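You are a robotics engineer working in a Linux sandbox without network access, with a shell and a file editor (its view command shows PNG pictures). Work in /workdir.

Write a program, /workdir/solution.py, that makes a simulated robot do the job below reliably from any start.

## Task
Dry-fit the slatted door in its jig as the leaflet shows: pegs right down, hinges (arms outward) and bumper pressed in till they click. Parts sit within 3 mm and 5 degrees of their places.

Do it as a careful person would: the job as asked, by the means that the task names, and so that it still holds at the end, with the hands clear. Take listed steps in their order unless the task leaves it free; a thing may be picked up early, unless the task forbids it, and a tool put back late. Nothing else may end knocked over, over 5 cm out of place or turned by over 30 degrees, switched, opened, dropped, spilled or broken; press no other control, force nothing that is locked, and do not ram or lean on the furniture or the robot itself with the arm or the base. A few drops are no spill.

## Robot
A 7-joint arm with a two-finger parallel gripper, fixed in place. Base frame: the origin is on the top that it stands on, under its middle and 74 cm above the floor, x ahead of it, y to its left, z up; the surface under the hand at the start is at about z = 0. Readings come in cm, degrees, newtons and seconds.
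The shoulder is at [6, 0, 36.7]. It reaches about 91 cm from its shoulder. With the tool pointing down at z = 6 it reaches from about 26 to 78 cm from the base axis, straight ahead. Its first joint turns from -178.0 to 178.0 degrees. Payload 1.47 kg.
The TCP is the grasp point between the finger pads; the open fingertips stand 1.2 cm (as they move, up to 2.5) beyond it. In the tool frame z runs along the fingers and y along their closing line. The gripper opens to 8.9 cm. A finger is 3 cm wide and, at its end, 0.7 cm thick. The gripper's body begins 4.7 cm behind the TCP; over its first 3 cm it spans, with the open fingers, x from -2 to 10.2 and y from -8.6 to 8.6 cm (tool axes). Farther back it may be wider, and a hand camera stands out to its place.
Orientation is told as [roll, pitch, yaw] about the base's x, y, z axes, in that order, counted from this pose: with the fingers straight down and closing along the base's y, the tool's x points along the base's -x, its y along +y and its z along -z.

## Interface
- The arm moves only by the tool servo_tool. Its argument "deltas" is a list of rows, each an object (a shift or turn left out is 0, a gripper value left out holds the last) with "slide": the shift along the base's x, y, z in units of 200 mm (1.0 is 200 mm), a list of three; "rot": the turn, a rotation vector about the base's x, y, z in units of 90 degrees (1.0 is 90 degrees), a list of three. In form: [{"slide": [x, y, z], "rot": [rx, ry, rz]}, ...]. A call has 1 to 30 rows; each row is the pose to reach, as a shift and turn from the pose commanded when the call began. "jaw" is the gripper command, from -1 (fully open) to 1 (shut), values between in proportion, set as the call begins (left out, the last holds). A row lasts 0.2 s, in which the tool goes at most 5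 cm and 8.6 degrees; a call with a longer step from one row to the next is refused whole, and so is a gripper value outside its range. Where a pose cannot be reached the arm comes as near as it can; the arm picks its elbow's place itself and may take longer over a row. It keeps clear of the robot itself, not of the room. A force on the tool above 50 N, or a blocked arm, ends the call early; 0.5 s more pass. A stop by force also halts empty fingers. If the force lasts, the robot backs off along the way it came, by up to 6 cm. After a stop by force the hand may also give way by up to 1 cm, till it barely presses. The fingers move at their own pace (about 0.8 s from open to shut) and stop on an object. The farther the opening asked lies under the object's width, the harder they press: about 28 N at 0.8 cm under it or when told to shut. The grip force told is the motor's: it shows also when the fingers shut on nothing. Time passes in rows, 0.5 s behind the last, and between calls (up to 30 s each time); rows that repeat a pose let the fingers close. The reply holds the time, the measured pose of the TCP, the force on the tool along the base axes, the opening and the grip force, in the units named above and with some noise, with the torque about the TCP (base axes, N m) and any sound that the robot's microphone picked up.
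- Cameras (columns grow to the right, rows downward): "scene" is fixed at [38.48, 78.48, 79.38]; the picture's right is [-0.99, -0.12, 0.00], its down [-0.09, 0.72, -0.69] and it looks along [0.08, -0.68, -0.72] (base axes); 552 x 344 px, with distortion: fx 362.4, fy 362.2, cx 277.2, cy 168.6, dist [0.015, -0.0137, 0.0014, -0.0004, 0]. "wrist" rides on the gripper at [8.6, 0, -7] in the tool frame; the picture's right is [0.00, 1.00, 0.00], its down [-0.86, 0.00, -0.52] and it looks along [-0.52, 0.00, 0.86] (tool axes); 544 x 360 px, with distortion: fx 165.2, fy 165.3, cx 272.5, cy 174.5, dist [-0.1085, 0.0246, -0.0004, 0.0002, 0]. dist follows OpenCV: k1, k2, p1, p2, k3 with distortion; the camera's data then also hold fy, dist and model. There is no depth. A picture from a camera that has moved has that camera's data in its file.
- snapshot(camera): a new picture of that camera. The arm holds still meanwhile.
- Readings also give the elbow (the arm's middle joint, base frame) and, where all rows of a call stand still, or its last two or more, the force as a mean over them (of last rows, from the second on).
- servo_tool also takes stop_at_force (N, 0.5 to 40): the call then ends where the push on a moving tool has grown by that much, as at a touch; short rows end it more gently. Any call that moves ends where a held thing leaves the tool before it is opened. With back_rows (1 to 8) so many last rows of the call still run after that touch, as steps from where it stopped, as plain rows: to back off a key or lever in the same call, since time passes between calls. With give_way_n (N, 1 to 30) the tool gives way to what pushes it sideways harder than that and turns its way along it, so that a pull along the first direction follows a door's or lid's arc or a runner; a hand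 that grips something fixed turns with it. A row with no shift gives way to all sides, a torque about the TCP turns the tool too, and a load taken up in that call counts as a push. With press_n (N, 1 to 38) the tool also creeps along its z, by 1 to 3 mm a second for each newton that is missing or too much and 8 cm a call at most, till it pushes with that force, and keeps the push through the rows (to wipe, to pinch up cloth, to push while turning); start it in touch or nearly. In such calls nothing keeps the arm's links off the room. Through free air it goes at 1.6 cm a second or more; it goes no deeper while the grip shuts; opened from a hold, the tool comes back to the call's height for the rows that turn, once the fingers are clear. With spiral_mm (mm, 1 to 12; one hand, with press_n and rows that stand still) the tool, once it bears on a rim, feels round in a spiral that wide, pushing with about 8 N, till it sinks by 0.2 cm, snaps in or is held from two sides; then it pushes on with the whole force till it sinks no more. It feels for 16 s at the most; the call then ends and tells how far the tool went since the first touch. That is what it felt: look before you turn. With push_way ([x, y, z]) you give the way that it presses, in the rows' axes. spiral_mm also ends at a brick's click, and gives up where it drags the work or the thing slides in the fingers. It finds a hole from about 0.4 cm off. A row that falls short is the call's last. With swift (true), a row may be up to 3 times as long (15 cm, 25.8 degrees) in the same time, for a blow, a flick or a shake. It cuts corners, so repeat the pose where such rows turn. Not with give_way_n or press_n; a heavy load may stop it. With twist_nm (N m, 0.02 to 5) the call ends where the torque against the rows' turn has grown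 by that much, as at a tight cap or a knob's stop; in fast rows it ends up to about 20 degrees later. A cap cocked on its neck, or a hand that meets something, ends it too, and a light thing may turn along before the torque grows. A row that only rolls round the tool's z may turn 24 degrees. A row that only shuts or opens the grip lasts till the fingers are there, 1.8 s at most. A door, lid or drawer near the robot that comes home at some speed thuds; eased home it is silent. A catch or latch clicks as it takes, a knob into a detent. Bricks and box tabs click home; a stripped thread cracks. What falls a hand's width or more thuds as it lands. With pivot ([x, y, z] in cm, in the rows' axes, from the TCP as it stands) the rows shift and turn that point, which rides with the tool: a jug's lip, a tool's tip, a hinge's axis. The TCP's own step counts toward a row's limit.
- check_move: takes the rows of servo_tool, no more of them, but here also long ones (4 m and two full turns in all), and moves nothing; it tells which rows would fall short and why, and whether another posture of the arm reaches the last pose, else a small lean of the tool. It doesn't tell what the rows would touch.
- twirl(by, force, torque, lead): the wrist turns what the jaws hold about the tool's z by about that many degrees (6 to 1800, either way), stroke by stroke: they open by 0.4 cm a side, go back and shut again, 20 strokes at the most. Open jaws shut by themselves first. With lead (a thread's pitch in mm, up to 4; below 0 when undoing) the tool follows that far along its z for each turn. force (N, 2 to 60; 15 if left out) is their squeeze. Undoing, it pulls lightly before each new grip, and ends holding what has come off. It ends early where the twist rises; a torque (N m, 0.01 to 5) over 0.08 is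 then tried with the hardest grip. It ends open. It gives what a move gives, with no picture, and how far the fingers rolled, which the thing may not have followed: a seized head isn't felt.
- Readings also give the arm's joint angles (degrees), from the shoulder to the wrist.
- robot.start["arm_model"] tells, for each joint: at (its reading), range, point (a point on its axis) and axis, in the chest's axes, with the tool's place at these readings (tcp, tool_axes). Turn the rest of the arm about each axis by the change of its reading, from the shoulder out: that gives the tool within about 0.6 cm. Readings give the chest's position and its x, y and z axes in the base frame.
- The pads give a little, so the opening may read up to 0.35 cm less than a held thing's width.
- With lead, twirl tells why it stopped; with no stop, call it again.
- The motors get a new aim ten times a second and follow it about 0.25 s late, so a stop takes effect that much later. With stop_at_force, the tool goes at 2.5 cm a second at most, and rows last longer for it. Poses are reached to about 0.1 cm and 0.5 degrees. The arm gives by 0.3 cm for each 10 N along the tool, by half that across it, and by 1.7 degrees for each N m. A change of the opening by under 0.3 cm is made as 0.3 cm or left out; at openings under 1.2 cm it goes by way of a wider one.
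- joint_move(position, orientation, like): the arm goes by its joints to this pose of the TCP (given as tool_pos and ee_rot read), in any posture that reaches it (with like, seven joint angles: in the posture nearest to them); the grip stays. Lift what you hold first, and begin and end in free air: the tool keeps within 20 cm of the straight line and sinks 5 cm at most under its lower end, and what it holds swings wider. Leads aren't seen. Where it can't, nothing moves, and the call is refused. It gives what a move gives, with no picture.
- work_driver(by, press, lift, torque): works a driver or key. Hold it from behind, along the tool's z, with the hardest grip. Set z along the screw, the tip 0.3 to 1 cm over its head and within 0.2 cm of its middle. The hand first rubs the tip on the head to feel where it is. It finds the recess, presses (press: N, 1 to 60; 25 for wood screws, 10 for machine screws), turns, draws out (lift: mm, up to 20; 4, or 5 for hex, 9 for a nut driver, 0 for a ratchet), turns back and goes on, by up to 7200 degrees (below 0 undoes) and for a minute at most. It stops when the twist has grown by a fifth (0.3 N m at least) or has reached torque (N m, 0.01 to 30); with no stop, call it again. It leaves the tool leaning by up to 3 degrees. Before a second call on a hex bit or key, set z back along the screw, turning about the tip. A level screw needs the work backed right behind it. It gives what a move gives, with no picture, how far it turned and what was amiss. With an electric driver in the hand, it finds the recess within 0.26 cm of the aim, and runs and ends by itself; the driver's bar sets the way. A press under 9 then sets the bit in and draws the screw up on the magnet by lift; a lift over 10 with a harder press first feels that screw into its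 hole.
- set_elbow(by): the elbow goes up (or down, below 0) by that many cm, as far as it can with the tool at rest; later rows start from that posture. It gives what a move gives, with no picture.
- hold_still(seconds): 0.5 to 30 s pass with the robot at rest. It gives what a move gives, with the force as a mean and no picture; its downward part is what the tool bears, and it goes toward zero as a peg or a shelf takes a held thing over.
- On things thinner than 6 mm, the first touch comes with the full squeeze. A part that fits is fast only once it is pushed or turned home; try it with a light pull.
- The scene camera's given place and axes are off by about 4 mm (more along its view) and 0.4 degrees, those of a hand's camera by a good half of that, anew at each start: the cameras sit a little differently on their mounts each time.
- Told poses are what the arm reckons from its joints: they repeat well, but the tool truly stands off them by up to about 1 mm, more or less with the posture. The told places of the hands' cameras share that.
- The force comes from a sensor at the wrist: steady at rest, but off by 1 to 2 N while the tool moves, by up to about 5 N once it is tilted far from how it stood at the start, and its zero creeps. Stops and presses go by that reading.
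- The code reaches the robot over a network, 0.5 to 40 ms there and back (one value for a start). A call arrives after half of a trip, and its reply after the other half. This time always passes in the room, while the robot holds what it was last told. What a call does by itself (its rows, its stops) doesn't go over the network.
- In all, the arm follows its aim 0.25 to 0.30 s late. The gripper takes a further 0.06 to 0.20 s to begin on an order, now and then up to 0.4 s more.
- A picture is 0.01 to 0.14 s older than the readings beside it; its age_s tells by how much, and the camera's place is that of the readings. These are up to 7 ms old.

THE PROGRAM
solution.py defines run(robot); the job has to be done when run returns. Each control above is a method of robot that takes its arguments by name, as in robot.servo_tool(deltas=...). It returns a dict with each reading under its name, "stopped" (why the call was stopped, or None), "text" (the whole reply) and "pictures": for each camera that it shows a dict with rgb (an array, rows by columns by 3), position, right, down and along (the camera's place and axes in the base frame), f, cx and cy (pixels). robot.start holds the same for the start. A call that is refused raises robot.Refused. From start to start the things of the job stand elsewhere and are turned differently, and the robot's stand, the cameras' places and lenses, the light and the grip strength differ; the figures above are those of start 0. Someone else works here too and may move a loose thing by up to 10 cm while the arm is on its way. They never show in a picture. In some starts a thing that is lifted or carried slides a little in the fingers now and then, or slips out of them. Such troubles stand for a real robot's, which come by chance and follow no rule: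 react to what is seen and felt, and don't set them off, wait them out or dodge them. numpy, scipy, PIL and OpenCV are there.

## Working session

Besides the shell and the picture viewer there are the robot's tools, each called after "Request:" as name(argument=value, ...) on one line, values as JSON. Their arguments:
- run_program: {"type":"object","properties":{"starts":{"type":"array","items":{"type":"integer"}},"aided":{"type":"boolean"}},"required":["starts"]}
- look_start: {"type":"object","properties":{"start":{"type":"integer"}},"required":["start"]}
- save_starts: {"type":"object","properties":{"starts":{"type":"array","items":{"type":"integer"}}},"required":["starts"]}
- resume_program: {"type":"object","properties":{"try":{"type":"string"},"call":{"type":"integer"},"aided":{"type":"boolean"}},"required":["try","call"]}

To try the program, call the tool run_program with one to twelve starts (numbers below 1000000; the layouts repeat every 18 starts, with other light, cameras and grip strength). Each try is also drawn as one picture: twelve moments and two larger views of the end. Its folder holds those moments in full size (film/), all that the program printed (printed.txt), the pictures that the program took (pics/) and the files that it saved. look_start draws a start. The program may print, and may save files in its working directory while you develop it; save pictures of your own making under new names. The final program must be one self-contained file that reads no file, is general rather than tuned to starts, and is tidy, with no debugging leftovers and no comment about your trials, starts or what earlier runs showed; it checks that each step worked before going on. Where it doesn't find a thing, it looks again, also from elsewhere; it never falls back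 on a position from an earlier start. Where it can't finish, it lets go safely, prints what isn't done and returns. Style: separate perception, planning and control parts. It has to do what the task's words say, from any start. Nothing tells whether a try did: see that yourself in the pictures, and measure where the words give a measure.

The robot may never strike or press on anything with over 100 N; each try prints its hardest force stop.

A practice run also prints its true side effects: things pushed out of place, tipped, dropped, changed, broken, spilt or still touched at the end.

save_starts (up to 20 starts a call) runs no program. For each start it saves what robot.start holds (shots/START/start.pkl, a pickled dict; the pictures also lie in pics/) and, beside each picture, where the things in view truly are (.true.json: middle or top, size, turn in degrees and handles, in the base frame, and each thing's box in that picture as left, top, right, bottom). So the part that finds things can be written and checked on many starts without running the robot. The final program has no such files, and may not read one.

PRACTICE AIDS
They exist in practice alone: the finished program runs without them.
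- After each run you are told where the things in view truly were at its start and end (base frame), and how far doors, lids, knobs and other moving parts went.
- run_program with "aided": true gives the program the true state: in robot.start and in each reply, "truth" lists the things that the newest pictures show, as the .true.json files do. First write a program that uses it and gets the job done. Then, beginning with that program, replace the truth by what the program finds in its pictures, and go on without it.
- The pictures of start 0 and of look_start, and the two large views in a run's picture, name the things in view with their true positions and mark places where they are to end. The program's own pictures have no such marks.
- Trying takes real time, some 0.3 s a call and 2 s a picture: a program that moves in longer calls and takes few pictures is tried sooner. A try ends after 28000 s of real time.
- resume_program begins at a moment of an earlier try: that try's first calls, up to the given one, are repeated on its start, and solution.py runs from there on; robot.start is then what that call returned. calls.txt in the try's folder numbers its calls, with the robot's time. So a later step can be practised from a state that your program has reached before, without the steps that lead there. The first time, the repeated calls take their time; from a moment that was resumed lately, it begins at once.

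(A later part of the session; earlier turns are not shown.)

```bash
cd /workdir; cat src/60_arm.py src/65_scout.py src/45_room.py x_dev.py
```

```text
# ======================================================================================
# Control: the arm and the gripper
# ======================================================================================

class Setback(Exception):
    """A step did not work out; the job looks afresh and tries again."""


class Arm:
    """Moves the tool. pose is where it is read to be, aim is where it was last told to be."""

    def __init__(self, robot):
        self.robot, self.kinematics = robot, Kinematics(robot.start)
        self.mounts = {"wrist": Mount(), "scene": Mount()}
        self.sounds = []
        self._read(robot.start)
        self.aim, self.rest = self.pose, self.force
        self.camera, self.pictures = np.eye(4), 0

    def _read(self, reply):
        self.reply, self.stopped = reply, reply["stopped"]
        self.pose = shift(*reply["tool_pos"])
        self.pose[:3, :3] = Rotation.from_euler("xyz", reply["ee_rot"], degrees=True).as_matrix()
        self.pose = self.pose @ FINGERS_DOWN
        self.joints, self.opening, self.elbow = np.array(reply["joint angles"]), reply["grip_width"], reply["elbow"][2]
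        self.force = np.array(reply.get("mean force", reply["contact_force"]))
        self.sounds += re.findall(r"snap|click|pop|thud", " ".join(re.findall(r"heard.*", reply["text"])))

    def view(self, camera="wrist"):
        """A new picture. The hand is in free air meanwhile, so the force then counts as none."""
        picture, self.rest = self.robot.snapshot(camera=camera)["pictures"][camera], self.force
        if camera != "wrist":
            return View(picture, self.mounts[camera])
        self.pictures += 1
        self.camera = moved(self.camera, difference(inverse(self.pose) @ camera_pose(picture), self.camera) / self.pictures)
        self.pose = camera_pose(picture) @ inverse(self.camera)
        return View(picture, self.mounts[camera], self.pose, self.opening)

    def _rows(self, poses):
        steps = [difference(pose, self.aim) for pose in poses]
        return [{"slide": (step[:3] / 20).tolist(), "rot": (step[3:] / (np.pi / 2)).tolist()} for step in steps]

    def _servo(self, poses, **options):
        """Runs up to 30 rows, and keeps track of the aim that the robot holds. Returns whether they all ran."""
        start = self.aim
        self._read(self.robot.servo_tool(deltas=self._rows(poses), **options))
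        self.aim, load = poses[-1], np.linalg.norm(self.force - self.rest)
        trace(options, len(poses), self)  #dev
        off, askew = gap(self.pose, self.aim)
        ran = not self.stopped and off < 1.6 + 0.05 * load and askew < 6
        if not ran:
            way = unit(poses[-1][:3, 3] - start[:3, 3])
            self.aim = shift(*(way * (way @ (self.pose[:3, 3] - self.aim[:3, 3])))) @ self.aim
        off, askew = gap(self.pose, self.aim)
        if (not ran or load < 3) and (off > 0.3 or askew > 1.2):
            self.aim = self.pose
        elif ran and load < 3:
            step = difference(self.pose, self.aim)
            self.aim = moved(self.aim, 0.6 * np.r_[step[:3] * (off > 0.13), step[3:] * (askew > 0.7)])
        return ran

    def follow(self, waypoints, pace=3.5, **options):
        """Goes through the poses at up to pace cm a row. Returns whether it got to the last."""
        waypoints = list(waypoints)
        while waypoints:
            poses, last = [], self.aim
            while waypoints and len(poses) < 30:
                (distance, angle), step = gap(waypoints[0], last), difference(waypoints[0], last)
                count = int(np.ceil(max(distance / pace, angle / 8) - 1e-6))
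                poses += [moved(last, step * k / count) for k in range(1, count + 1)]
                if len(poses) <= 30:
                    last = waypoints.pop(0)
            if poses and not self._servo(poses[:30], **options):
                return False
        return True

    def line(self, goal, pace=3.5, **options):
        return self.follow([goal], pace, **options)

    def feel(self, goal, force=4.0, pace=0.1):
        """Goes slowly toward the goal. Returns whether it touched something on the way."""
        return not self.line(goal, pace, stop_at_force=force)

    def trim(self, goal):
        """Takes up what the tool stands off the goal, if that is more than the joints' play."""
        if gap(self.pose, goal)[0] > 0.1:
            self._servo([shift(*0.6 * (goal - self.pose)[:3, 3]) @ self.aim])

    def grip(self, opening):
        self._servo([self.aim], jaw=float(np.clip(1 - 2 * opening / FULLY_OPEN, -1, 1)))

    def press(self, force, rows=5, **options):
        """Pushes straight down with a force. The aim creeps meanwhile, so it is taken up afresh."""
        start = self.pose
        self._servo([self.aim] * rows, press_n=force, push_way=[0, 0, -1], **options)
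        self.aim = self.pose
        return start[2, 3] - self.pose[2, 3]

    def push(self, most):
        """Pushes down harder step by step, till it hears something or reaches the force, and eases off.
        The arm yields outward under the load, so the aim is led inward to keep the push straight.
        Returns the height at which it ended."""
        start, rest, heard = self.aim, self.force, len(self.sounds)
        inward = -unit(self.kinematics.outward(self.pose[:3, 3]))
        for _ in range(30):
            force = self.force - rest
            if force[2] > most or len(self.sounds) > heard:
                break
            down = np.clip(0.04 * (most + 1 - force[2]), 0.05, 0.25)
            if not self._servo([shift(*(down * (0.5 * inward - Z) + 0.015 * force * (1, 1, 0))) @ self.aim]):
                break
            log('    push', (self.pose - start)[:3, 3].round(2), (self.force - rest).round(1), self.reply['torque'], self.sounds[heard:])  #dev
        height = self.pose[2, 3]
        self.line(shift(*(self.pose - start)[:3, 3]) @ start, 0.6)
        return height

    def raise_elbow(self):
        try:
            self._read(self.robot.set_elbow(by=25))
        except self.robot.Refused:
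            pass

    def wait(self, seconds=0.5):
        self._read(self.robot.hold_still(seconds=seconds))

    def repose(self, goal, joints):
        """Goes to the goal by the joints, ending in the given posture. Returns whether it did."""
        angles = Rotation.from_matrix((goal @ FINGERS_DOWN)[:3, :3]).as_euler("xyz", degrees=True)
        try:
            self._read(self.robot.joint_move(position=goal[:3, 3].tolist(), orientation=angles.tolist(),
                                             like=joints.tolist()))
        except self.robot.Refused:
            return False
        arrived = not self.stopped and gap(self.pose, goal)[0] < 0.5
        self.aim = goal if arrived else self.pose
        return arrived


# ======================================================================================
# Control: going about and looking
# ======================================================================================

# Places in the jig's frame to look at, and from how high, for each side of the bench.
STATIONS = {FRAME_SIDE: [(-24, 3, 22), (-28, -3, 22), (-40, 3, 22), (-42, -3, 22)],
            SLAT_SIDE: [(28, 6, 20), (32, 4, 20), (22, -10, 16), (22, -14, 16), (36, -14, 16), (36, -10, 16)],
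            JIG_TOP: [(0, 8, 20), (0, -10, 20), (0, -2, 22)]}


class Scout:
    """Takes the hand about, and keeps the bench up to date with what its camera shows."""

    def __init__(self, arm, bench, planner):
        self.arm, self.bench, self.planner = arm, bench, planner

    def travel(self, goal, part=None):
        """Takes the tool to the goal, clear of everything; part is in the hand."""
        arm, joints = self.arm, self.planner.kinematics.posture(goal)
        if joints is None:
            raise Setback("a pose is out of reach")
        held, grip = part and inverse(arm.aim) @ part.pose, arm.opening
        elbow = self.planner.kinematics.chain(joints)[1][3, 2]
        twisting = max(lean(-end[:3, 2]) for end in (arm.aim, goal)) > 35 and gap(arm.aim, goal)[1] > 25
        for attempt in range(3):
            if twisting or attempt:
                self._swing(goal if attempt < 2 else None)
            if part:
                part.pose = arm.aim @ held
            path = self.planner.path(arm.joints, arm.aim, goal, joints, arm.opening, part)
            arrived = arm.opening > grip - 0.6 and arm.follow(path, 2.5 if part else 3.5)
            if part and (arm.opening < grip - 0.6 or "left the tool" in str(arm.stopped)):
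                raise Setback(f"the {part.kind.name} slipped out")
            if arrived and arm.elbow < elbow - 5:
                arm.raise_elbow()
                log('elbow', arm.joints.round(), joints.round(), arm.elbow, elbow)  #dev
            if arrived and (part or arm.elbow > elbow - 15 and np.abs(arm.joints - joints)[4:].max() < 90):
                return
            log('travel trouble', arrived, arm.stopped, arm.joints.round(), joints.round())  #dev
        raise Setback("the arm did not get there")

    def _swing(self, goal=None):
        """Rises, and goes by the joints into the arm's usual posture: high over the goal, or else over the jig."""
        arm, planner = self.arm, self.planner
        arm.follow(planner.ascent(arm.aim, 24))
        middle = self.bench.at(0, -6, 32)
        ends = [tool_pose(middle, heading(-planner.kinematics.outward(middle)))]
        for end in ends if goal is None else [planner.ascent(goal, 22)[-1], *ends]:
            joints = planner.kinematics.posture(end)
            if joints is not None and arm.repose(end, joints):
                return
            log('no swing', joints, arm.stopped)  #dev

    def view(self):
        view = self.arm.view()
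        register(view, self.bench.landmarks, self.bench.bodies)
        return view

    def look(self, point, height, earlier=(), take=None):
        """A new view of a point, unlike the earlier ones, in a list; empty if there is no way to it."""
        tool = self.planner.lookout(point, height, self.arm.aim, earlier)
        if tool is None:
            return []
        if self.arm.opening < 8:
            self.arm.grip(FULLY_OPEN)
        self.travel(tool)
        return [(take or self.view)()]

    def tour(self, side, take=None):
        views = []
        for x, y, height in STATIONS[side]:
            views += self.look(self.bench.at(x, y, 2), height, views[-1:], take)
        return views

    def find_jig(self):
        """Finds the jig in the scene camera's picture; if the arm is in the way, it moves aside."""
        arm = self.arm
        arm.line(raised(arm.aim, max(0, 36 - arm.aim[2, 3])))
        for swing in (0, 35, -70):
            arm.line(turn(Z, swing) @ arm.aim)
            view = arm.view("scene")
            jig = find_fixture(JIG, [view], np.eye(4), (-20, 85, -75, 75), np.arange(0, 360, 4), 0.8)
            if jig and support(jig, [view]) > 0.35 and colour_match(jig, [view]) > 0.4:
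                self.bench.jig, self.bench.origin = jig, jig.pose
                return
        raise Setback("the jig is not to be seen")

    def survey(self):
        """Finds the jig, the boards and the parts, and how the hand's camera sits and tints."""
        bench, mount, views, sightings = self.bench, self.arm.mounts["wrist"], [], []
        self.find_jig()
        self._swing()
        for _ in range(3):
            views += self.look(bench.at(0, 0, 2), 22, views, self.arm.view)
        for view in views:
            jig = find_fixture(JIG, [view], bench.jig.pose, (-6, 6, -6, 6), np.arange(-4, 5))
            if jig and support(jig, [view]) > 0.45:
                sightings.append((view, bench.jig, measure_edges(view, jig, [], 2)))
        if len(sightings) < 2:
            raise Setback("the jig is not where it seemed")
        calibrate(mount, [bench.jig], sightings, (60, 30, 10, 5, 3, 1, 1))
        pad = apply(bench.jig.pose, patch(-6, 6, -10, 10, 2.6))
        mount.grey = np.median(np.concatenate([tint(colours_at(view, pad[view.sees(pad)])) for view in views]), axis=0)
        toured = self._find_boards()
        for reach in (4, 2):
            sightings = [(view, body, measure_edges(view, body, bench.bodies, reach))
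                         for view in sum(toured.values(), views) for body in bench.landmarks]
            calibrate(mount, bench.landmarks, sightings, (2, 1, 0.7))
        bench.origin = bench.jig.pose
        self._find_parts(toured)

    def review(self):
        """Looks the jig over, in case it has been shifted. Returns the views."""
        views = self.tour(JIG_TOP, self.arm.view)
        self.bench.follow_jig(views)
        return views

    def survey_again(self):
        """Forgets all that is loose and finds it afresh."""
        self.review()
        self._find_parts(self._find_boards())

    def _find_boards(self):
        """Goes over both sides of the jig and finds the boards. Returns the views of each side."""
        bench, boards, toured = self.bench, [], {}
        for side, shape, x in ((SLAT_SIDE, SLAT_BOARD, 30), (FRAME_SIDE, FRAME_BOARD, -32)):
            toured[side] = self.tour(side, self.arm.view)
            board = find_fixture(shape, toured[side], bench.origin, (x - 11, x + 11, -11, 11), np.arange(-12, 13, 2))
            boards += [board] if board else []
        bench.boards = boards
        return toured

    def _find_parts(self, toured):
        bench = self.bench
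        bench.parts = [part for part in bench.parts if part.seat]
        for view in sum(toured.values(), []):
            register(view, bench.landmarks, bench.bodies)
        for kind in KINDS:
            self._take_stock(kind, toured[kind.home], kind.home)
        report(self)  #dev

    def _take_stock(self, kind, views, limits):
        """Adds the missing parts of a kind that the views show plainly; returns the doubtful sightings."""
        bench = self.bench
        bench.adopt(bench.in_sockets(kind, views), views)
        if not bench.missing(kind):
            return []
        found = bench.candidates(kind, views, limits, 5 + bench.missing(kind))
        log('stock', kind.name, brief(bench, found))  #dev
        sure = bench.adopt(found, views, 1.25 if kind.is_small else 1)
        return [part for part in found if part not in sure and part.score > 0.25 * kind.trust]

    def inspect(self, kind, point, *reaches):
        """Looks closely for a part of the kind, within growing reaches of a point; adds and returns it, or None."""
        bench, views = self.bench, []
        for _ in range(3 if kind.is_small else 2):
            views += self.look(point, 13 if kind.is_small else 20, views)
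        for reach in reaches if views else ():
            found = bench.best_near(kind, views, point, reach)
            log('inspect', kind.name, brief(bench, found[:3]))  #dev
            snap(kind.name, views, found[:1], bench)  #dev
            for part in bench.adopt(found[:1], views):
                return part
        return None

    def find_again(self, part):
        """Forgets where the part was and looks for it around there. Returns it afresh, or None."""
        self.bench.parts.remove(part)
        point = np.minimum(part.middle, (np.inf, np.inf, 5))
        return self.inspect(part.kind, point, *(3.5, 14)[not part.kind.is_small:])

    def search(self, kind):
        """Goes over the whole bench, the kind's own side first, till it has found one more of the kind."""
        for side in sorted(STATIONS, key=lambda side: (side != kind.home, side != JIG_TOP)):
            missing = self.bench.missing(kind)
            doubtful = self._take_stock(kind, self.tour(side), side)
            if self.bench.missing(kind) < missing:
                return
            for part in doubtful[:4]:
                if self.inspect(kind, part.middle, 3 + 0.3 * kind.shape.radius):
                    return
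        raise Setback(f"no {kind.name} is to be seen")


FULLY_OPEN = 8.9
WRIST_CAMERA = np.array([8.6, 0, -7])
HAND_BODY = np.concatenate([box_points((-2.2, 2.2, -6, 6, -8, -4.7), 1.5), box_points((-3.9, 3.9, -6.4, 6.4, -16, -7.7), 2),
                            box_points((6.8, 10.3, -1.8, 1.8, -10, -5), 1.2), box_points((-6.8, -4, -2, 2, -15, -9.5), 2),
                            box_points((-4.6, 4.6, -4.6, 4.6, -30, -16), 3.1)])


@functools.lru_cache(maxsize=None)
def finger_points(opening):
    """Points on the fingers and their links, in the tool's frame."""
    tip, half = finger_reach(opening), opening / 2
    one = np.concatenate([box_points((-1.5, 1.5, half, half + 0.7, tip - 3.6, tip), 0.6),
                          box_points((-1.1, 1.1, half + 0.7, half + 1.2, tip - 3.6, tip - 1.2), 0.8),
                          box_points((-1.9, 1.9, half + 0.4, half + 2.0, tip - 5.8, tip - 3.9), 1.3),
                          box_points((-2, 2, half, 5.6 + 0.34 * opening, -7.7, min(-4.7, tip - 6)), 1.4)])
    return np.r_[one, one * (1, -1, 1)]


def hand_points(opening):
    return np.r_[HAND_BODY, finger_points(opening)]


np.set_printoptions(suppress=True, linewidth=200)
import time as _time, traceback as _tb, warnings as _w
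_w.simplefilter('ignore')
SKIP = (); MAXSET = 4
_log = []; _state = {'n': 0, 'call': 0}
def log(*a):
    with open('log.txt', 'a') as f: print(_state['call'], *a, file=f)
    if a[0] == 'SETBACK':
        _state['n'] += 1
        if _state['n'] > MAXSET: raise RuntimeError('too many setbacks')
def ps(p): return '[%.2f %.2f %.2f | %.1f %.1f %.1f]' % (*p[:3, 3], *Rotation.from_matrix(p[:3, :3]).as_euler('xyz', degrees=True))
def brief(bench, parts): return ' '.join('%.2f(%.1f,%.1f,%.1f T%.0f)' % (c.score, *apply(inverse(bench.jig.pose), c.middle), lean(c.pose[:3, 2])) for c in parts)
def extra(arm):
    return [l[:160] for l in arm.reply['text'].split('\n') if l.split(':')[0] not in ('time','tool_pos','ee_rot','contact_force','mean force','torque','grip_width','finger_force','joint angles','elbow','chest position','chest axes') and not l.startswith('joints allow') and not l.startswith('truth')]
def trace(options, n, arm):
    with open('trace.txt', 'a') as f: print(_state['call'], n, options, ps(arm.aim), arm.reply['tool_pos'], arm.force, arm.opening, arm.joints, extra(arm), file=f)
def report(scout):
    b = scout.bench
    log('jig', ps(b.jig.pose), 'mount', ps(scout.arm.mounts['wrist'].pose), [ps(inverse(b.jig.pose) @ x.pose) for x in b.boards])
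    for k in KINDS: log('  ', k.name, brief(b, [p for p in b.parts if p.kind is k]))
def snap(name, views, parts, bench):
    ims = []
    for v in views:
        im = cv2.resize((255 * (v.rgb / 255.) ** .8).astype(np.uint8), None, fx=2, fy=2, interpolation=cv2.INTER_CUBIC)
        for b in parts:
            px = v.outline(b, bench.bodies)[1]
            for u in ((px + .5) * 2 - .5).round().astype(int): im[u[1]:u[1] + 2, u[0]:u[0] + 2] = (0, 255, 0)
        if parts and parts[0].kind.is_small:
            im = cv2.getRectSubPix(im, (300, 300), tuple(np.clip(v.pixels(parts[0].middle) * 2, 0, (1087, 719)).round()))
        ims.append(im[::-1, ::-1, ::-1])
    if ims: cv2.imwrite('s%04d_%s.jpg' % (_state['call'], name.replace(' ', '_')), np.hstack(ims))
    import pickle
    with open('s%04d.pkl' % _state['call'], 'wb') as f:
        pickle.dump(dict(name=name, call=_state['call'], views=[dict(call=v.call, drift=v.drift, tool=v.tool, opening=v.opening) for v in views], mount=_state['mount'].pose, grey=_state['mount'].grey, jig=bench.jig.pose,
                         boards=[(x.shape is SLAT_BOARD, x.pose) for x in bench.boards], parts=[(p.kind.name, p.pose, p.seat and bench.seats.index(p.seat), p.is_level) for p in bench.parts], focus=[(p.kind.name, p.pose) for p in parts]), f)
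class _Counted:
    def __init__(self, robot): self._r, self.start, self.Refused = robot, robot.start, robot.Refused
    def __getattr__(self, name):
        def call(**k):
            _state['call'] += 1
            return getattr(self._r, name)(**k)
        return call
_view = Arm.view
def _view2(self, *a, **k):
    v = _view(self, *a, **k); v.call = _state['call']; _state['mount'] = self.mounts['wrist']; v.opening = self.opening; return v
Arm.view = _view2
RESUME = None
_survey = Scout.survey
def _resume(self):
    if RESUME is None: return _survey(self)
    import pickle, base64
    s = pickle.loads(base64.b64decode(RESUME)); b = self.bench; m = self.arm.mounts['wrist']
    m.pose, m.grey = s['mount'], s['grey']
    b.jig = Body(JIG, s['jig']); b.origin = s['jig']; b.boards = [Body(SLAT_BOARD if k else FRAME_BOARD, p) for k, p in s['boards']]
    K = {k.name: k for k in KINDS}
    for n, p, seat, lev in s['parts']:
        q = Part(K[n], p); q.is_level = lev; q.is_vague = q.kind.is_small and seat is None and not lev; b.parts.append(q)
        if seat is not None: q.seat = b.seats[seat]; q.seat.part = q
    _state['call'] = s['call']; _state['mount'] = m
Scout.survey = _resume
STRESS = {}
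_fit = Job.fit
def _fit2(self, move, seat):
    k = self.bench.seats.index(seat)
    if not STRESS.get(k): return _fit(self, move, seat)
    STRESS[k] -= 1
    rng, b = np.random.default_rng(_state['call']), self.bench
    for _ in range(20):
        x, y = rng.uniform(18, 41), rng.uniform(-12, 10)
        h = b.ground(np.array([[x, y]]))[0]
        m = self.planner.move(move.part, FROM_ABOVE[seat.kind], [(b.jig.pose @ shift(x, y, h + 2.2) @ turn(Z, a) @ turn(Y, 42), rng.random()) for a in range(0, 360, 45)], 50)
        if m: break
    log('SCATTER %.1f %.1f' % (x, y))
    self.hand.pick(m); self.hand.carry(m.target, 0); self.hand.let_go(); self.scout.find_again(move.part)
    self.fill(seat)
Job.fit = _fit2
_run = run
def run(robot):
    t = _time.time(); c = _time.process_time()
    try: _run(_Counted(robot))
    except Exception: print(_tb.format_exc()[-120:]); log(_tb.format_exc())
    print('calls', _state['call'], 'real %.0f cpu %.0f' % (_time.time() - t, _time.process_time() - c), 'setbacks', open('log.txt').read().count('SETBACK'))
```

```bash
cd /workdir; grep -n "^20[0-5] \|^21[3-8] " runs/028_start69/trace.txt | cut -c1-330; grep -n "def finger_reach" -A6 src/*.py; grep "^219 \|^22[0-3] " runs/028_start28/trace.txt | cut -c1-330
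```

```text
156:200 15 {} [30.32 29.06 9.06 | 180.0 0.0 -44.9] [30.33, 29.03, 9.03] [ 0.1  0.5 -0.1] 8.87 [ 74.   15.4 -21.1 147.3  17.6  19.1  81.8] []
157:201 1 {'jaw': 1.0} [30.32 29.06 9.06 | 180.0 0.0 -44.9] [30.31, 29.01, 9.01] [0.18 0.43 0.02] 0.0 [ 74.   15.4 -21.1 147.3  17.7  19.   81.7] []
158:203 25 {'stop_at_force': 4} [30.31 29.05 4.08 | 180.0 0.0 -44.9] [30.36, 29.06, 4.14] [0.3 0.5 0.8] 0.0 [ 66.5  25.2 -11.6 144.8  26.6  11.5  74.7] []
159:204 30 {'stop_at_force': 6} [21.82 37.53 4.08 | 180.0 0.0 -44.9] [30.02, 29.29, 4.17] [0.  0.2 0.8] 0.0 [ 67.1  25.2 -11.6 144.9  26.6  11.5  75.3] ["stopped in row 3: the force on the tool changed by as much as was asked; the commanded pose now lies on the row's line, as far along as the tool got"]
160:205 2 {} [30.05 29.32 9.08 | 180.0 0.0 -44.9] [30.05, 29.23, 9.07] [-0.2  0.4 -0.1] 0.0 [ 74.7  15.3 -21.2 147.3  17.5  19.1  82.4] []
165:213 30 {} [29.69 27.51 10.84 | 180.0 0.0 -2.3] [29.69, 27.47, 10.84] [0.3 0.7 0.2] 8.84 [ 77.4   9.5 -26.1 150.9  11.7  21.1  43.1] []
166:214 10 {} [30.18 29.15 9.03 | 180.0 0.0 -44.9] [30.22, 29.13, 9.05] [0.1 0.3 0.1] 8.84 [ 83.8  16.8 -29.5 146.7  24.8  20.4  76.8] []
167:215 1 {'jaw': 1.0} [30.18 29.15 9.03 | 180.0 0.0 -44.9] [30.18, 29.1, 9.03] [-0.03  0.35  0.23] 0.0 [ 83.8  16.8 -29.5 146.7  24.9  20.4  76.7] []
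168:217 25 {'stop_at_force': 4} [30.19 29.15 4.05 | -180.0 0.0 -44.9] [30.18, 29.14, 4.17] [-0.3 -0.3  1.4] 0.0 [ 74.4  26.3 -17.6 143.9  36.3  13.5  67.7] ["stopped in row 25: the force on the tool changed by as much as was asked; the commanded pose now lies on the row's line, as far along as the tool got"]
169:218 2 {} [30.19 29.15 9.17 | -180.0 0.0 -44.9] [30.17, 29.1, 9.17] [ 0.1  0.5 -0.1] 0.0 [ 83.7  16.4 -29.6 146.8  24.2  20.5  77.2] []
src/12_parts.py:81:def finger_reach(opening):
src/12_parts.py-82-    """How far the fingertips stand beyond the TCP at this opening."""
src/12_parts.py-83-    return float(np.interp(opening, (0, 1, 2, 3.5, 5, 6, 7, 8, 8.9),
src/12_parts.py-84-                           (2.43, 2.49, 2.51, 2.46, 2.3, 2.12, 1.88, 1.56, 1.22)))
src/12_parts.py-85-
src/12_parts.py-86-
219 10 {} [15.23 26.63 8.97 | 180.0 -0.0 44.9] [15.28, 26.54, 9.02] [-0.3 -0.1 -0.6] 8.85 [ 76.9   2.1  -6.1 166.7  -0.6  11.2  26.3] []
220 1 {'jaw': 1.0} [15.23 26.63 8.97 | 180.0 -0.0 44.9] [15.25, 26.59, 9.01] [-0.15 -0.11 -0.35] 0.0 [ 76.9   2.1  -6.  166.7  -0.7  11.3  26.6] []
222 26 {'stop_at_force': 4} [15.23 26.62 3.97 | 180.0 -0.0 44.9] [15.29, 26.62, 4.06] [-0.1  0.2 -0.1] 0.0 [ 73.1  17.1  -1.  164.1   3.6  -1.2  23.5] ["stopped in row 26: the force on the tool changed by as much as was asked; the commanded pose now lies on the row's line, as far along as the tool got"]
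223 2 {} [15.23 26.62 9.06 | 180.0 -0.0 44.9] [15.23, 26.55, 9.01] [ 0.2  0.3 -0.5] 0.0 [ 77.4   2.   -6.4 166.8  -0.7  11.2  26.6] []
```

View /workdir/runs/028_start69/s0212_peg.jpg

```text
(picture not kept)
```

View /workdir/runs/028_start28/s0232_peg.jpg

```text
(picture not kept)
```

```bash
cd /workdir; awk '$1>=227 && $1<=430' runs/028_start77/log.txt | grep -v "stock\|^[0-9]*    " | cut -c1-170 | head -70; grep "^23[2-5] \|^29[0-2] \|^34[4-7] " runs/028_start77/trace.txt | cut -c1-250
```

```text
227 inspect peg 0.73(40.1,-5.9,1.6 T90) 0.26(39.7,-5.6,2.0 T98) 0.22(39.5,-6.5,3.0 T3)
227 TURN peg 5.82 [41.16 -4.85 4.34 | -180.0 30.0 44.6] [-28.61 9.72 4.48 | -180.0 -60.0 150.0]
230 last look peg 0.63 moved 0.21 0.0
233 gripped 0.00 of 0.94 [-0.13  0.11  0.16] off 0.07 0.22
235 SETBACK the peg is not as it was seen
242 inspect peg 0.60(39.0,-5.2,1.8 T89) 0.21(38.9,-5.5,1.7 T90) 0.16(37.3,-5.0,1.8 T90)
242 TURN peg 6.71 [40.51 -5.32 4.35 | -180.0 30.0 -5.3] [-29.77 2.57 4.48 | 180.0 -60.0 -120.0]
245 last look peg 0.63 moved 0.25 0.6
248 gripped 0.00 of 0.94 [0.08 0.92 1.95] off 0.27 0.16
250 SETBACK the peg is not as it was seen
258 inspect peg 0.61(38.8,-5.9,1.6 T92) 0.23(39.1,-6.2,1.6 T96) 0.19(38.7,-5.5,1.6 T92)
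258 TURN peg 7.75 [40.22 -5.24 4.34 | -180.0 30.0 23.8] [-29.77 2.57 4.48 | 180.0 -60.0 -120.0]
262 last look peg 0.63 moved 0.21 0.4
265 gripped 0.92 of 0.94 [ 0.08  0.1  -0.75] off 0.08 0.20
268 no swing [ -79.03457952   19.3985651     0.          124.88257477  104.49279431   42.48113263 -139.26429317] the held thing left the tool; the commanded pose is now t
269 SETBACK the peg slipped out
279 inspect peg 
279 inspect peg 0.47(16.4,-19.1,0.6 T98) 0.22(-10.9,7.8,3.8 T105) 0.21(12.0,-16.4,4.7 T98)
286 inspect peg 0.50(16.5,-19.1,0.6 T90) 0.22(16.7,-19.5,0.4 T91) 0.17(16.9,-20.0,0.3 T93)
286 TURN peg 3.21 [16.51 -19.13 2.68 | -180.0 0.0 -71.9] [-31.10 0.26 3.80 | 180.0 -0.0 -156.8]
289 last look peg 0.56 moved 0.04 0.5
292 SETBACK the peg is not as it was seen
299 review [0.58] [-0.01 -0.05 0.00 | -0.0 0.0 -0.1] 0.08
321 jig [29.93 -24.00 0.08 | -0.0 -0.0 90.0] mount [-0.06 -0.13 0.20 | -0.0 -0.1 0.1] ['[30.00 -0.12 -0.00 | -0.0 0.0 -0.1]', '[-29.59 2.03 -0.00 | -0.0 0.0 -0.5]']
339 inspect peg 0.53(16.8,-19.1,0.5 T91) 0.27(16.6,-19.4,0.5 T93) 0.20(16.2,-19.5,0.6 T90)
339 TURN peg 3.01 [16.77 -19.08 2.96 | -180.0 0.0 17.7] [-22.61 0.17 4.15 | 180.0 0.0 -63.0]
342 last look peg 0.49 moved 0.16 1.8
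345 gripped 0.00 of 0.91 [ 0.36 -0.13  1.94] off 0.29 0.48
347 SETBACK the peg is not as it was seen
355 inspect peg 0.59(16.6,-19.2,0.5 T90) 0.22(15.0,-19.8,0.5 T90) 0.19(17.4,-19.1,0.4 T92)
355 TURN peg 3.39 [17.98 -18.71 2.95 | 180.0 0.0 -160.6] [-21.93 -1.17 4.15 | -180.0 -0.0 117.0]
358 last look peg 0.61 moved 0.10 0.5
361 SETBACK the peg is not as it was seen
369 inspect peg 0.50(16.4,-19.4,0.4 T87) 0.18(18.3,-20.2,0.2 T85) 0.17(17.1,-19.3,1.5 T1)
369 TURN peg 4.09 [16.44 -19.36 2.67 | 180.0 0.0 -75.5] [-22.61 0.17 3.87 | 180.0 -0.0 -153.0]
372 last look peg 0.55 moved 0.08 0.9
375 SETBACK the peg is not as it was seen
383 inspect peg 0.58(16.4,-19.7,0.5 T90) 0.18(18.1,-20.3,0.7 T84) 0.15(18.5,-19.6,0.6 T96)
383 TURN peg 7.50 [17.90 -19.44 3.15 | -180.0 30.0 9.2] [-21.27 -2.15 4.54 | -180.0 -60.0 120.0]
386 last look peg 0.15 moved 0.00 0.0
386 SETBACK the peg is not as it was seen
393 review [0.61] [-0.01 0.04 0.00 | -0.0 0.0 -0.1] 0.06
414 jig [29.93 -24.00 0.08 | -0.0 -0.0 90.0] mount [-0.06 -0.13 0.20 | -0.0 -0.1 0.1] ['[30.04 -0.08 -0.01 | 0.0 -0.0 -0.1]', '[-28.17 2.11 0.00 | -0.0 -0.0 -0.5]']
421 inspect peg 0.56(16.4,-19.7,0.5 T90) 0.17(18.2,-20.3,0.3 T92) 0.16(16.5,-20.1,0.5 T91)
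421 TURN peg 7.27 [17.90 -19.43 3.15 | -180.0 30.0 9.4] [-21.21 -0.67 4.54 | 180.0 -60.0 -90.0]
424 last look peg 0.14 moved 0.00 0.0
424 SETBACK the peg is not as it was seen
424 Traceback (most recent call last):
232 17 {'stop_at_force': 7} [34.59 17.34 4.38 | -180.0 30.0 134.6] [34.6, 17.35, 4.46] [-0.1 -0.1 -0.4] 2.24 [ 34.3  23.    7.2 146.6 -77.1  33.8 -19.6] []
233 1 {'jaw': 1.0} [34.59 17.34 4.38 | -180.0 30.0 134.6] [34.6, 17.35, 4.45] [-0.13  0.11  0.16] 0.0 [ 34.3  23.    7.2 146.6 -77.1  33.8 -19.6] []
234 1 {'jaw': 0.49662921348314604} [34.59 17.34 4.38 | -180.0 30.0 134.6] [34.6, 17.35, 4.44] [ 0.11 -0.02 -0.55] 2.21 [ 34.3  23.1   7.2 146.6 -77.1  33.8 -19.5] []
235 2 {} [32.84 19.12 8.71 | -180.0 30.0 134.6] [32.74, 19.06, 8.78] [-0.2  0.   0.1] 2.21 [ 35.   13.2  12.3 150.4 -64.1  37.  -28.2] []
290 1 {'jaw': -0.101123595505618} [49.06 -7.49 7.77 | -180.0 0.0 18.1] [49.03, -7.48, 7.8] [ 0.02  0.29 -0.88] 4.87 [-42.4  27.3  29.2 133.8 -31.5  25.3  -5.3] []
291 17 {'stop_at_force': 7} [49.04 -7.46 2.78 | -180.0 0.0 17.6] [49.1, -7.53, 4.97] [ 0.6 -0.3  0.6] 4.87 [-39.9  32.2  25.6 132.1 -36.8  22.5  -1.1] ["stopped in row 12: the force on the tool changed by as much as was asked; the commanded pose now 
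292 2 {} [49.05 -7.48 9.97 | -180.0 0.0 17.6] [49.03, -7.43, 10.0] [ 0.2  0.1 -0.8] 4.87 [-45.8  24.   33.4 134.5 -28.3  28.   -7.2] []
344 17 {'stop_at_force': 7} [48.97 -7.39 3.12 | -180.0 -0.0 109.6] [48.99, -7.4, 3.11] [ 0.3 -0.4 -0.9] 2.27 [-32.6  33.9  18.4 131.9 -34.3  18.6 -94.1] []
345 1 {'jaw': 1.0} [48.97 -7.39 3.12 | -180.0 -0.0 109.6] [49.16, -7.41, 3.33] [ 0.36 -0.13  1.94] 0.0 [-32.7  33.7  18.6 131.9 -34.2  18.7 -94.3] []
346 1 {'jaw': 0.49662921348314604} [49.08 -7.40 3.24 | -180.0 -0.0 109.6] [49.15, -7.42, 3.33] [ 0.15 -0.35 -0.47] 2.21 [-32.8  33.6  18.6 131.9 -34.1  18.7 -94.3] []
347 2 {} [49.09 -7.40 8.24 | -180.0 -0.0 109.6] [48.9, -7.38, 8.06] [ 0.1  0.3 -0.8] 2.21 [-38.9  25.7  26.1 134.7 -27.3  24.3 -99.7] []
```

```bash
cd /workdir; cat src/30_bench.py; sed -n 1,80p src/12_parts.py
```

```text
# ======================================================================================
# Perception: the kinds of parts, their seats in the jig, and what is on the bench
# ======================================================================================

# Stretches of the bench in the jig's frame: x0, x1, y0, y1.
FRAME_SIDE, SLAT_SIDE, JIG_TOP = (-60, -14, -20, 18), (14, 56, -24, 19), (-14, 14, -24, 20)


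def resting(shape, attitude):
    """The shape in this attitude on the ground, with its middle over the origin."""
    x, y, _ = apply(attitude, shape.middle)
    return shift(-x, -y, -apply(attitude, shape.cloud)[:, 2].min()) @ attitude


def lying(shape, roll, middle):
    """The shape on its side, rolled about its z axis, with its middle as low as it gets."""
    poses = (resting(shape, turn(Y, tilt) @ turn(Z, roll)) for tilt in range(72, 109, 3))
    return min(poses, key=lambda pose: apply(pose, middle)[2])


class Kind:
    """A kind of part. It is sought in its sockets on the slat board, then in its rests, spun in steps;
    a sighting counts from the score trust on. entry is how far above its seat it may first touch."""

    def __init__(self, name, shape, count, home, rests, spin, trust, entry, sockets=()):
        self.name, self.shape, self.count, self.home = name, shape, count, home
        self.rests = [resting(shape, rest) for rest in rests]
        self.beds = [rest for rest in self.rests[1:] if lean(rest[:3, 2]) < 92]
        self.spin, self.trust, self.entry, self.sockets = spin, trust, entry, sockets
        self.is_small = bool(sockets)


HINGE_STILES = Kind("hinge stile", HINGE_STILE, 1, FRAME_SIDE, [UPRIGHT], 2, 0.38, 0.62)
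BUMPER_STILES = Kind("bumper stile", BUMPER_STILE, 1, FRAME_SIDE, [UPRIGHT], 2, 0.38, 0.62)
RAILS = Kind("rail", RAIL, 2, FRAME_SIDE, [UPRIGHT], 2, 0.4, 0.9)
SLATS = Kind("slat", SLAT, 5, SLAT_SIDE, [UPRIGHT], 3, 0.42, 1.2)
PEGS = Kind("peg", PEG, 4, SLAT_SIDE, [UPRIGHT, turn(Y, 90)], 12, 0.28, 1.8,
            [shift(x, -4.5, 3.0) for x in (-10, -6, -2, 2)])
HINGES = Kind("hinge", HINGE, 2, SLAT_SIDE,
              [UPRIGHT] + [lying(HINGE, roll, (-0.2, 0, 1.8)) for roll in range(0, 360, 30)], 10, 0.36, 0.95,
              [shift(x, -11.5, 2.5) for x in (-7.5, 1.5)])
BUMPERS = Kind("bumper", BUMPER, 1, SLAT_SIDE, [turn(Y, tilt) for tilt in (0, 63, 90, 180)], 20, 0.3, 0.9,
               [shift(9, -11.5, 2.5)])
KINDS = (HINGE_STILES, BUMPER_STILES, RAILS, SLATS, PEGS, HINGES, BUMPERS)
LOOKALIKES = {HINGE_STILES: BUMPER_STILE, BUMPER_STILES: HINGE_STILE}


class Part(Body):
    """A part as last seen. A vague one has been seen from too far to tell how it lies."""

    def __init__(self, kind, pose):
        super().__init__(kind.shape, pose)
        self.kind, self.score, self.seat = kind, 0.0, None
        self.is_level = self.is_vague = False

    @property
    def middle(self):
        return apply(self.pose, self.shape.middle)


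class Seat:
    """Where a part belongs in the jig. It follows its bearers: (seat, spot in the jig's frame)."""

    def __init__(self, kind, drawn, bearers=()):
        self.kind, self.drawn, self.bearers = kind, drawn, bearers
        self.part, self.clicked = None, False

    @property
    def is_open(self):
        return not self.part and all(seat.part for seat, _ in self.bearers)

    def pose(self, jig):
        step = np.zeros(6)
        if self.bearers and all(seat.part for seat, _ in self.bearers):
            drawn = np.array([spot for _, spot in self.bearers], float)
            truly = np.array([apply(inverse(jig.pose) @ seat.part.pose @ inverse(seat.drawn), spot)
                              for seat, spot in self.bearers])
            step[:2] = (truly - drawn).mean(0)[:2]
            if not self.kind.shape.is_round:
                step[5] = np.radians(wrap(heading(truly[1] - truly[0]) - heading(drawn[1] - drawn[0])))
        return jig.pose @ moved(self.drawn, step)

    def holds(self, part, jig):
        """Whether the part, as last seen, sits here. A small one may still stand proud."""
        pose = self.pose(jig)
        if not self.kind.is_small:
            return part.shape.apart(part.pose, pose) < 0.4
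        spun = abs(np.degrees(difference(part.pose, pose)[5]))
        return part.shape.apart(part.pose, pose) < 0.7 and (part.shape.is_round or spun < 3.5)

    def book(self, part, jig):
        pose = self.pose(jig)
        twin = min(part.shape.twins, key=lambda twin: gap(part.pose @ twin, pose)[1])
        part.pose, part.seat, self.part = pose if self.kind.is_small else part.pose @ twin, self, part

    def clear(self):
        self.part.seat = self.part = None


def leaflet_steps():
    """The seats in the leaflet's order."""
    left = Seat(HINGE_STILES, shift(-9.5, 0, 2.9))
    right = Seat(BUMPER_STILES, shift(9.5, 0, 2.9) @ HALF_TURN)
    rails = {y: Seat(RAILS, shift(0, y, 2.9), [(left, (-9.5, y, 2.9)), (right, (9.5, y, 2.9))])
             for y in (13.75, -13.75)}
    pegs = [Seat(PEGS, shift(x, y, 3.8), [(stile, (x, y, 2.9)), (rails[y], (x, y, 3.8))])
            for y in rails for x, stile in ((-9.5, left), (9.5, right))]
    slats = [Seat(SLATS, shift(0, y, 3.18), [(left, (-7.5, y, 3.8)), (right, (7.5, y, 3.8))]) for y in SLAT_ROWS]
    hinges = [Seat(HINGES, shift(-10.2, y, 3.8), [(left, (-10.2, y + end, 3.8)) for end in (-1, 1)])
              for y in (7.8, -7.8)]
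    bumper = Seat(BUMPERS, shift(10.1, 0, 3.8), [(right, (10.1, 0, 3.8))])
    return [left, right, *rails.values(), *pegs, *slats, *hinges, bumper]


class Bench:
    """The jig, the boards and the parts, as last seen. origin is where the jig stood at first."""

    def __init__(self):
        self.stand, self.jig, self.boards, self.parts = Body(ROBOT_STAND, np.eye(4)), None, [], []
        self.seats, self.origin, self.jig_in_doubt = leaflet_steps(), None, False

    @property
    def fixtures(self):
        return [self.jig, *self.boards]

    @property
    def bodies(self):
        return [self.stand, *self.fixtures, *self.parts]

    @property
    def door(self):
        """The wooden parts that are in their seats."""
        return [part for part in self.parts if part.seat and not part.kind.is_small]

    @property
    def landmarks(self):
        """What stands still and shows sharp edges."""
        return [body for body in self.fixtures if body.shape is not FRAME_BOARD] + self.door

    def sockets(self, kind):
        """The poses at which something holds a part of the kind: on the slat board, and in the jig."""
        return ([board.pose @ socket for board in self.boards if board.shape is SLAT_BOARD for socket in kind.sockets]
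                + [seat.pose(self.jig) for seat in self.seats if seat.kind is kind and seat.is_open])

    def at(self, x, y, z=0.0):
        return apply(self.jig.pose, (x, y, z))

    def around(self, point, reach):
        """The stretch of the bench within reach of a point."""
        x, y, _ = apply(inverse(self.jig.pose), point)
        return x - reach, x + reach, y - reach, y + reach

    def loose(self, kind):
        return [part for part in self.parts if part.kind is kind and not part.seat]

    def missing(self, kind):
        return kind.count - sum(part.kind is kind for part in self.parts)

    def room(self, points, but=()):
        """How far each point stays from the table, the leaflet (it leans back behind the jig) and all else."""
        _, y, z = apply(inverse(self.origin), points).T
        result = np.minimum(z, np.maximum((21.8 - y) * 0.866 + z * 0.5, z - 27))
        middle = points.mean(0)
        reach = np.linalg.norm(points - middle, axis=1).max() + 3
        for body in self.bodies:
            if body not in but and body.distance(middle[None], 0)[0] < reach:
                result = np.minimum(result, body.distance(points))
        return result

    def ground(self, spots):
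        """The height of what a part would lie on, at these spots in the jig's frame."""
        points = apply(self.jig.pose, np.c_[spots.reshape(-1, 2), np.zeros(spots.size // 2)])
        heights = np.zeros(len(points))
        for height in (1.2, 2.0, 2.55, 3.8):
            for body in self.fixtures + [part for part in self.parts if part.seat]:
                heights[body.distance(points + (height - 0.3) * Z, 0) < 0] = height
        return heights.reshape(spots.shape[:-1])

    def masks(self, views):
        """For each view, the pixels that the known things do not explain. Something may lie on the door."""
        whole = [part for part in self.parts if part not in self.door]
        return [view.clear(whole, self.fixtures + self.door) for view in views]

    def rate(self, part, views, masks=None):
        """How well the views bear the part out at its pose, from 0 to 1."""
        others = [body for body in self.bodies if body is not part]
        borne = support(part, views, others, masks)
        if part.kind in LOOKALIKES and support(Body(LOOKALIKES[part.kind], part.pose), views, others, masks) > borne:
            return 0.0
        if part.kind is BUMPERS and borne > 0.2:
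            borne *= (stands_out(part, views, others) / 0.75) ** 2
        return borne * np.sqrt(colour_match(part, views, others))

    def rests_soundly(self, part):
        """Whether the part lies before the leaflet's stand, and neither floats nor sticks in something."""
        room = self.room(apply(part.pose, part.shape.cloud), [part])
        return apply(inverse(self.origin), part.middle)[1] < 19 and room.min() < 0.5 and np.mean(room < -0.3) < 0.1

    def level(self, part, views):
        """Sets the part squarely on what is under it, upright or in another of its rests, if the views fit that as well."""
        part.pose = max((part.pose @ twin for twin in part.shape.twins), key=lambda pose: round(pose[2, 2], 3))
        local, others = inverse(self.jig.pose) @ part.pose, [body for body in self.bodies if body is not part]
        tilt, (x, y, _) = lean(local[:3, 2]), apply(local, part.shape.middle)
        floor, poses = self.ground(apply(local, part.shape.cloud)[:, :2]).max(), []
        if tilt < 20:
            holes = [inverse(self.jig.pose) @ pose for pose in self.sockets(part.kind)]
            heights = [hole[2, 3] for hole in holes if np.linalg.norm(hole[:3, 3] - local[:3, 3]) < 0.7]
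            poses = [frame(local[:3, 0], Z, (*local[:2, 3], [*heights, floor + part.kind.rests[0][2, 3]][0]))]
        elif part.shape.is_round:
            poses = [shift(x, y, floor) @ turn(Z, heading(local[:3, 2])) @ rest for rest in part.kind.rests
                     if abs(lean(rest[:3, 2]) - tilt) < 17]
        best, part.is_level = 0.86 * support(part, views, others), False
        for pose in poses:
            trial = Part(part.kind, self.jig.pose @ pose)
            if abs(trial.middle[2] - part.middle[2]) < (0.6 if tilt < 20 else 0.35):
                fit(trial, views, FLAT, (3, 2), others)
                borne = support(trial, views, others)
                if borne > best:
                    best, part.pose, part.is_level = borne, trial.pose, True

    def refit(self, part, views, belief=spread(0.3, 0.3, 5, 5)):
        """Follows a known part into new views. Returns whether they show it."""
        before = part.pose
        fit(part, views, FLAT if part.is_level else belief, (4, 3, 2), self.bodies)
        part.score = self.rate(part, views)
        if part.score < 0.9 * part.kind.trust:
            part.pose = before
        return part.pose is not before

    def jig_support(self, views):
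        """How well the views bear out the jig together with the door in it."""
        bodies = [self.jig, *self.door]
        weights = [sum(len(view.outline(body, self.bodies)[0]) for view in views) + 1e-3 for body in bodies]
        return np.average([support(body, views, self.bodies) for body in bodies], weights=weights)

    def follow_jig(self, views):
        """Sets the jig, and the parts in it, to where the views show it."""
        def put(pose):
            carry([self.jig, *(part for part in self.parts if part.seat)], pose)

        def settle(pose):
            put(pose)
            fit(self.jig, views, spread(1.5, 1e-4, 1e-4, 4), (5, 3, 2), self.bodies,
                [part for part in self.parts if part.seat])
            return self.jig_support(views), self.jig.pose

        before = self.jig.pose
        trials = [settle(before)]
        if trials[0][0] < 0.42:
            jig = find_fixture(JIG, views, before, (-12, 12, -12, 12), np.arange(-30, 31, 2))
            trials += [settle(jig.pose)] if jig else []
        _, pose = max(trials, key=lambda trial: trial[0])
        log('review', [round(float(t[0]), 2) for t in trials], ps(inverse(self.origin) @ pose), '%.2f' % JIG.apart(pose, before))  #dev
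        put(pose if JIG.apart(pose, before) > 0.18 else before)
        for view in views:
            register(view, self.landmarks, self.bodies)
        for part in self.door:
            fit(part, views, spread(0.03, 0.01, 0.02, 0.2), (3, 2), self.bodies)
        for seat in self.seats:
            if seat.part and seat.kind.is_small:
                seat.part.pose = seat.pose(self.jig)
        self.jig_in_doubt = False

    def candidates(self, kind, views, limits, count, close=False):
        """The likeliest parts of a kind in a stretch, besides the known ones; best first.
        Close up they may be several poses of one thing."""
        def apart(pose, other):
            if close:
                return shape.apart(pose, other) > min(2.5, 0.5 * shape.radius)
            return np.linalg.norm(apply(pose, shape.middle) - apply(other, shape.middle)) > min(3, shape.radius)

        shape = kind.shape
        chart = Chart(views, self.masks(views), self.jig.pose, limits, 0.1 + 0.6 * shape.step, shape.radius)
        spins = np.arange(0, 180 if len(shape.twins) > 1 else 360, kind.spin)
        found = []
        for _, pose in chart.search(shape, kind.rests, spins, count, apart, self.ground):
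            part = Part(kind, pose)
            fit(part, views, spread(1, 0.5, 10, 10), (4, 3, 2), self.bodies)
            if self.rests_soundly(part):
                part.score, part.is_vague = self.rate(part, views, chart.masks), kind.is_small and not close
                found.append(part)
        return sorted(found, key=lambda part: -part.score)

    def polish(self, part, views):
        """Fits a part afresh from poses around its own, for as long as that improves it."""
        about, masks = shift(*part.shape.middle), self.masks(views)
        if part.shape.is_round:
            nudges = [turn(axis, angle) for axis in (X, Y) for angle in either_way(20, 90)]
            nudges += [turn(X, 180), shift(z=0.3), shift(z=-0.3)]
        else:
            nudges = [turn(axis, angle) for axis, size in ((X, 8), (Y, 8), (Z, 12), (Z, 24)) for angle in (size, -size)]
        nudges = [about @ nudge @ inverse(about) for nudge in nudges]
        for _ in range(4):
            trials = [Part(part.kind, part.pose @ nudge) for nudge in [UPRIGHT, *nudges]]
            for trial in trials:
                fit(trial, views, spread(1, 1, 20, 20), (6, 4, 3, 2), self.bodies)
                trial.score = self.rate(trial, views, masks) * self.rests_soundly(trial)
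            best = max(trials, key=lambda trial: trial.score)
            if best.score < part.score + 0.01:
                return
            part.pose, part.score = best.pose, best.score

    def in_sockets(self, kind, views):
        """The parts of a kind that the views show standing in their sockets."""
        found = []
        for socket in self.sockets(kind):
            part = Part(kind, socket)
            if all(np.linalg.norm(other.middle - part.middle) > 1 for other in self.parts):
                fit(part, views, spread(0.08, 0.02, 0.03, 5), (3, 2), self.bodies)
                part.score = self.rate(part, views)
                found.append(part)
        return found

    def best_near(self, kind, views, point, reach):
        """The likeliest poses of a part of the kind that close views show around a point; best first."""
        held = [part for part in self.in_sockets(kind, views) if np.linalg.norm(part.middle - point) < reach]
        found = self.candidates(kind, views, self.around(point, reach), 16 if kind.is_small else 6, reach < 6)
        if all(part.score < 1.6 * kind.trust for part in held + found):
            for part in found[:3]:
                self.polish(part, views)
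        return sorted(held + found, key=lambda part: -part.score)

    def adopt(self, found, views, share=1.0):
        """Takes in, while any are missing, the found parts that score this share of their trust."""
        new = []
        for part in found:
            alone = all(other.distance(apply(part.pose, part.shape.cloud)).min() > -0.25
                        and np.linalg.norm(other.middle - part.middle) > 0.8 for other in self.parts if not other.seat)
            if self.missing(part.kind) and part.score > share * part.kind.trust and alone:
                self.level(part, views)
                self.parts.append(part)
                new.append(part)
        return new


SLAT_ROWS = (-8.35, -4.175, 0.0, 4.175, 8.35)
HALF_TURN = turn(Z, 180)


def stile_shape(holes):
    """A stile with its notches toward +x and its laps open upward."""
    boxes = [(-2.5, 2.5, -16, 16, -0.9, -0.3), (-2.5, 1.5, -11.45, 11.45, -0.3, 0.9),
             (-2.5, 2.5, -16, -11.45, -0.3, 0), (-2.5, 2.5, 11.45, 16, -0.3, 0)]
    ends = np.r_[-11.45, np.add.outer(SLAT_ROWS, (-1.05, 1.05)).ravel(), 11.45]
    boxes += [(1.5, 2.5, a, b, -0.3, 0.9) for a, b in ends.reshape(-1, 2)]
    bores = [(0, y, 0.51, -2, 0) for y in (-13.75, 13.75)] + [(*hole, -0.3, 0.9) for hole in holes]
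    return Shape(boxes, bores=bores,
                 paint=[("oak", np.r_[patch(-2, 1, -5, 5, 0.9, 1.5), patch(-1.5, 1.5, -15, 15, 0.3, 3)])])


def jig_shape():
    boxes = [(-14, 14, -18, 18, 0, 2), (-6.92, 6.92, -11.42, 11.42, 2, 2.58)]
    for x, y in itertools.product((-1, 1), repeat=2):
        boxes += [(12.08 * x, 13.62 * x, 8.45 * y, 15 * y, 2, 2.62), (4.45 * x, 11.5 * x, 16.08 * y, 17.58 * y, 2, 2.62)]
    fences = np.r_[patch(-12.85, -12.85, 9.5, 14, 2.6), patch(-10.5, -5.5, 16.8, 16.8, 2.6)]
    paint = [("red", fences), ("red", fences * (1, -1, 1)), ("grey", patch(-5, 5, -10, 10, 2.6, 4)),
             ("fibre", np.r_[patch(-9.5, -9.5, -14, 14, 2, 3), patch(9.5, 9.5, -14, 14, 2, 3)])]
    return Shape(boxes, paint=paint, step=0.4, floor=0.1)


JIG = jig_shape()
HINGE_STILE = stile_shape([(-0.7, y, 1.32) for y in (-7.8, 7.8)])
BUMPER_STILE = stile_shape([(-0.6, 0, 0.52)])
RAIL = Shape([(-12, 12, -2.25, 2.25, 0, 0.9), (-6.95, 6.95, -2.25, 2.25, -0.9, 0)],
             bores=[(x, 0, 0.51, -2, 0.9) for x in (-9.5, 9.5)],
             paint=[("oak", patch(-11, 11, -1.4, 1.4, 0.9, 2))], twins=[HALF_TURN])
SLAT = Shape([(-7.95, 7.95, -1, 1, -0.58, 0.58)], paint=[("walnut", patch(-7.4, 7.4, -0.5, 0.5, 0.6))],
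             twins=[HALF_TURN, turn(X, 180), turn(Y, 180)])
PEG = Shape(rounds=[(0, 0, 0.47, -1.8, 1.8)], paint=[("beech", np.outer(np.linspace(-0.3, 1.6, 6), Z))],
            twins=[turn(X, 180)], step=0.15)
HINGE = Shape([(0.48, 1.83, -2.28, 2.28, 0.02, 0.2), (-1.05, 0.18, -0.62, 0.62, 0.1, 5.03),
               (-1.42, -1.2, -1.54, 1.54, 2.78, 4.42)], [(0, 0, 1.2, -0.95, 0.12)],
              circles=[((1.13, y, 0.24), Z, 0.31) for y in (-1.73, 1.73)]
              + [((0.28, 0, z), X, 0.33) for z in (2.48, 4.26)],
              paint=[("steel", np.r_[patch(1.2, 1.2, -1.2, 1.2, 0.2, 0.6), [(-0.4, 0, z) for z in (1.5, 3, 4.5, 5)]])],
              step=0.15)
BUMPER = Shape(rounds=[(0, 0, 0.78, 0.02, 0.98), (0, 0, 0.44, -0.86, 0.02)],
               paint=[("black", np.concatenate([patch(-0.3, 0.3, -0.3, 0.3, z, 0.3) for z in (0.35, 0.7)]
                                               + [patch(-0.1, 0.1, -0.1, 0.1, z, 0.2) for z in (-0.65, -0.5, -0.35)]))],
               step=0.12)
SLAT_BOARD = Shape([(-13, 13, -16, 16, 0, 1.2), (-12, 4, -6, -3, 1.2, 2.5), (-11, 12, -14.5, -8.5, 1.2, 2.5)],
                   bores=[(x, -4.5, 0.53, 1.2, 2.5) for x in (-10, -6, -2, 2)]
                   + [(x, -11.5, radius, 1.2, 2.5) for x, radius in ((-7.5, 1.35), (1.5, 1.35), (9, 0.55))],
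                   paint=[("green", np.r_[patch(-12, 12, -7.2, -7.2, 1.2, 2), patch(6, 12, -6, -2, 1.2, 2)]),
                          ("fibre", np.r_[patch(-10, 11, -14, -9, 2.5, 3), patch(-11, 3, -5.5, -3.5, 2.5, 2)])],
                   step=0.4, floor=0.1)
FRAME_BOARD = Shape([(-15, 15, -17, 17, 0, 1.2)], paint=[("green", patch(-14, 14, -16, 16, 1.2, 4))],
                    twins=[HALF_TURN], step=0.4, floor=0.1)
ROBOT_STAND = Solid([(-16, 14, -13, 21.5, 6.5, 10)], [(6, 0, 6.5, 10, 44), (0, 0, 10, 0, 7), (-12, 16, 4, 10, 100)])


class Body:
    """A shape at a pose."""

    def __init__(self, shape, pose):
        self.shape, self.pose = shape, pose

    @property
    def place(self):
        return self.pose[:3, 3]

    def distance(self, points, within=3.0):
        """Each point's distance from the body; told only roughly where it is over within."""
        local = apply(inverse(self.pose), points)
        result = np.maximum(self.shape.low - local, local - self.shape.high).max(1)
        near = result < within
        if near.any():
            result[near] = self.shape.distance(local[near])
        return result

    def hides(self, points, eye):
        back = inverse(self.pose)
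        return self.shape.hides(apply(back, points), apply(back, eye))
```

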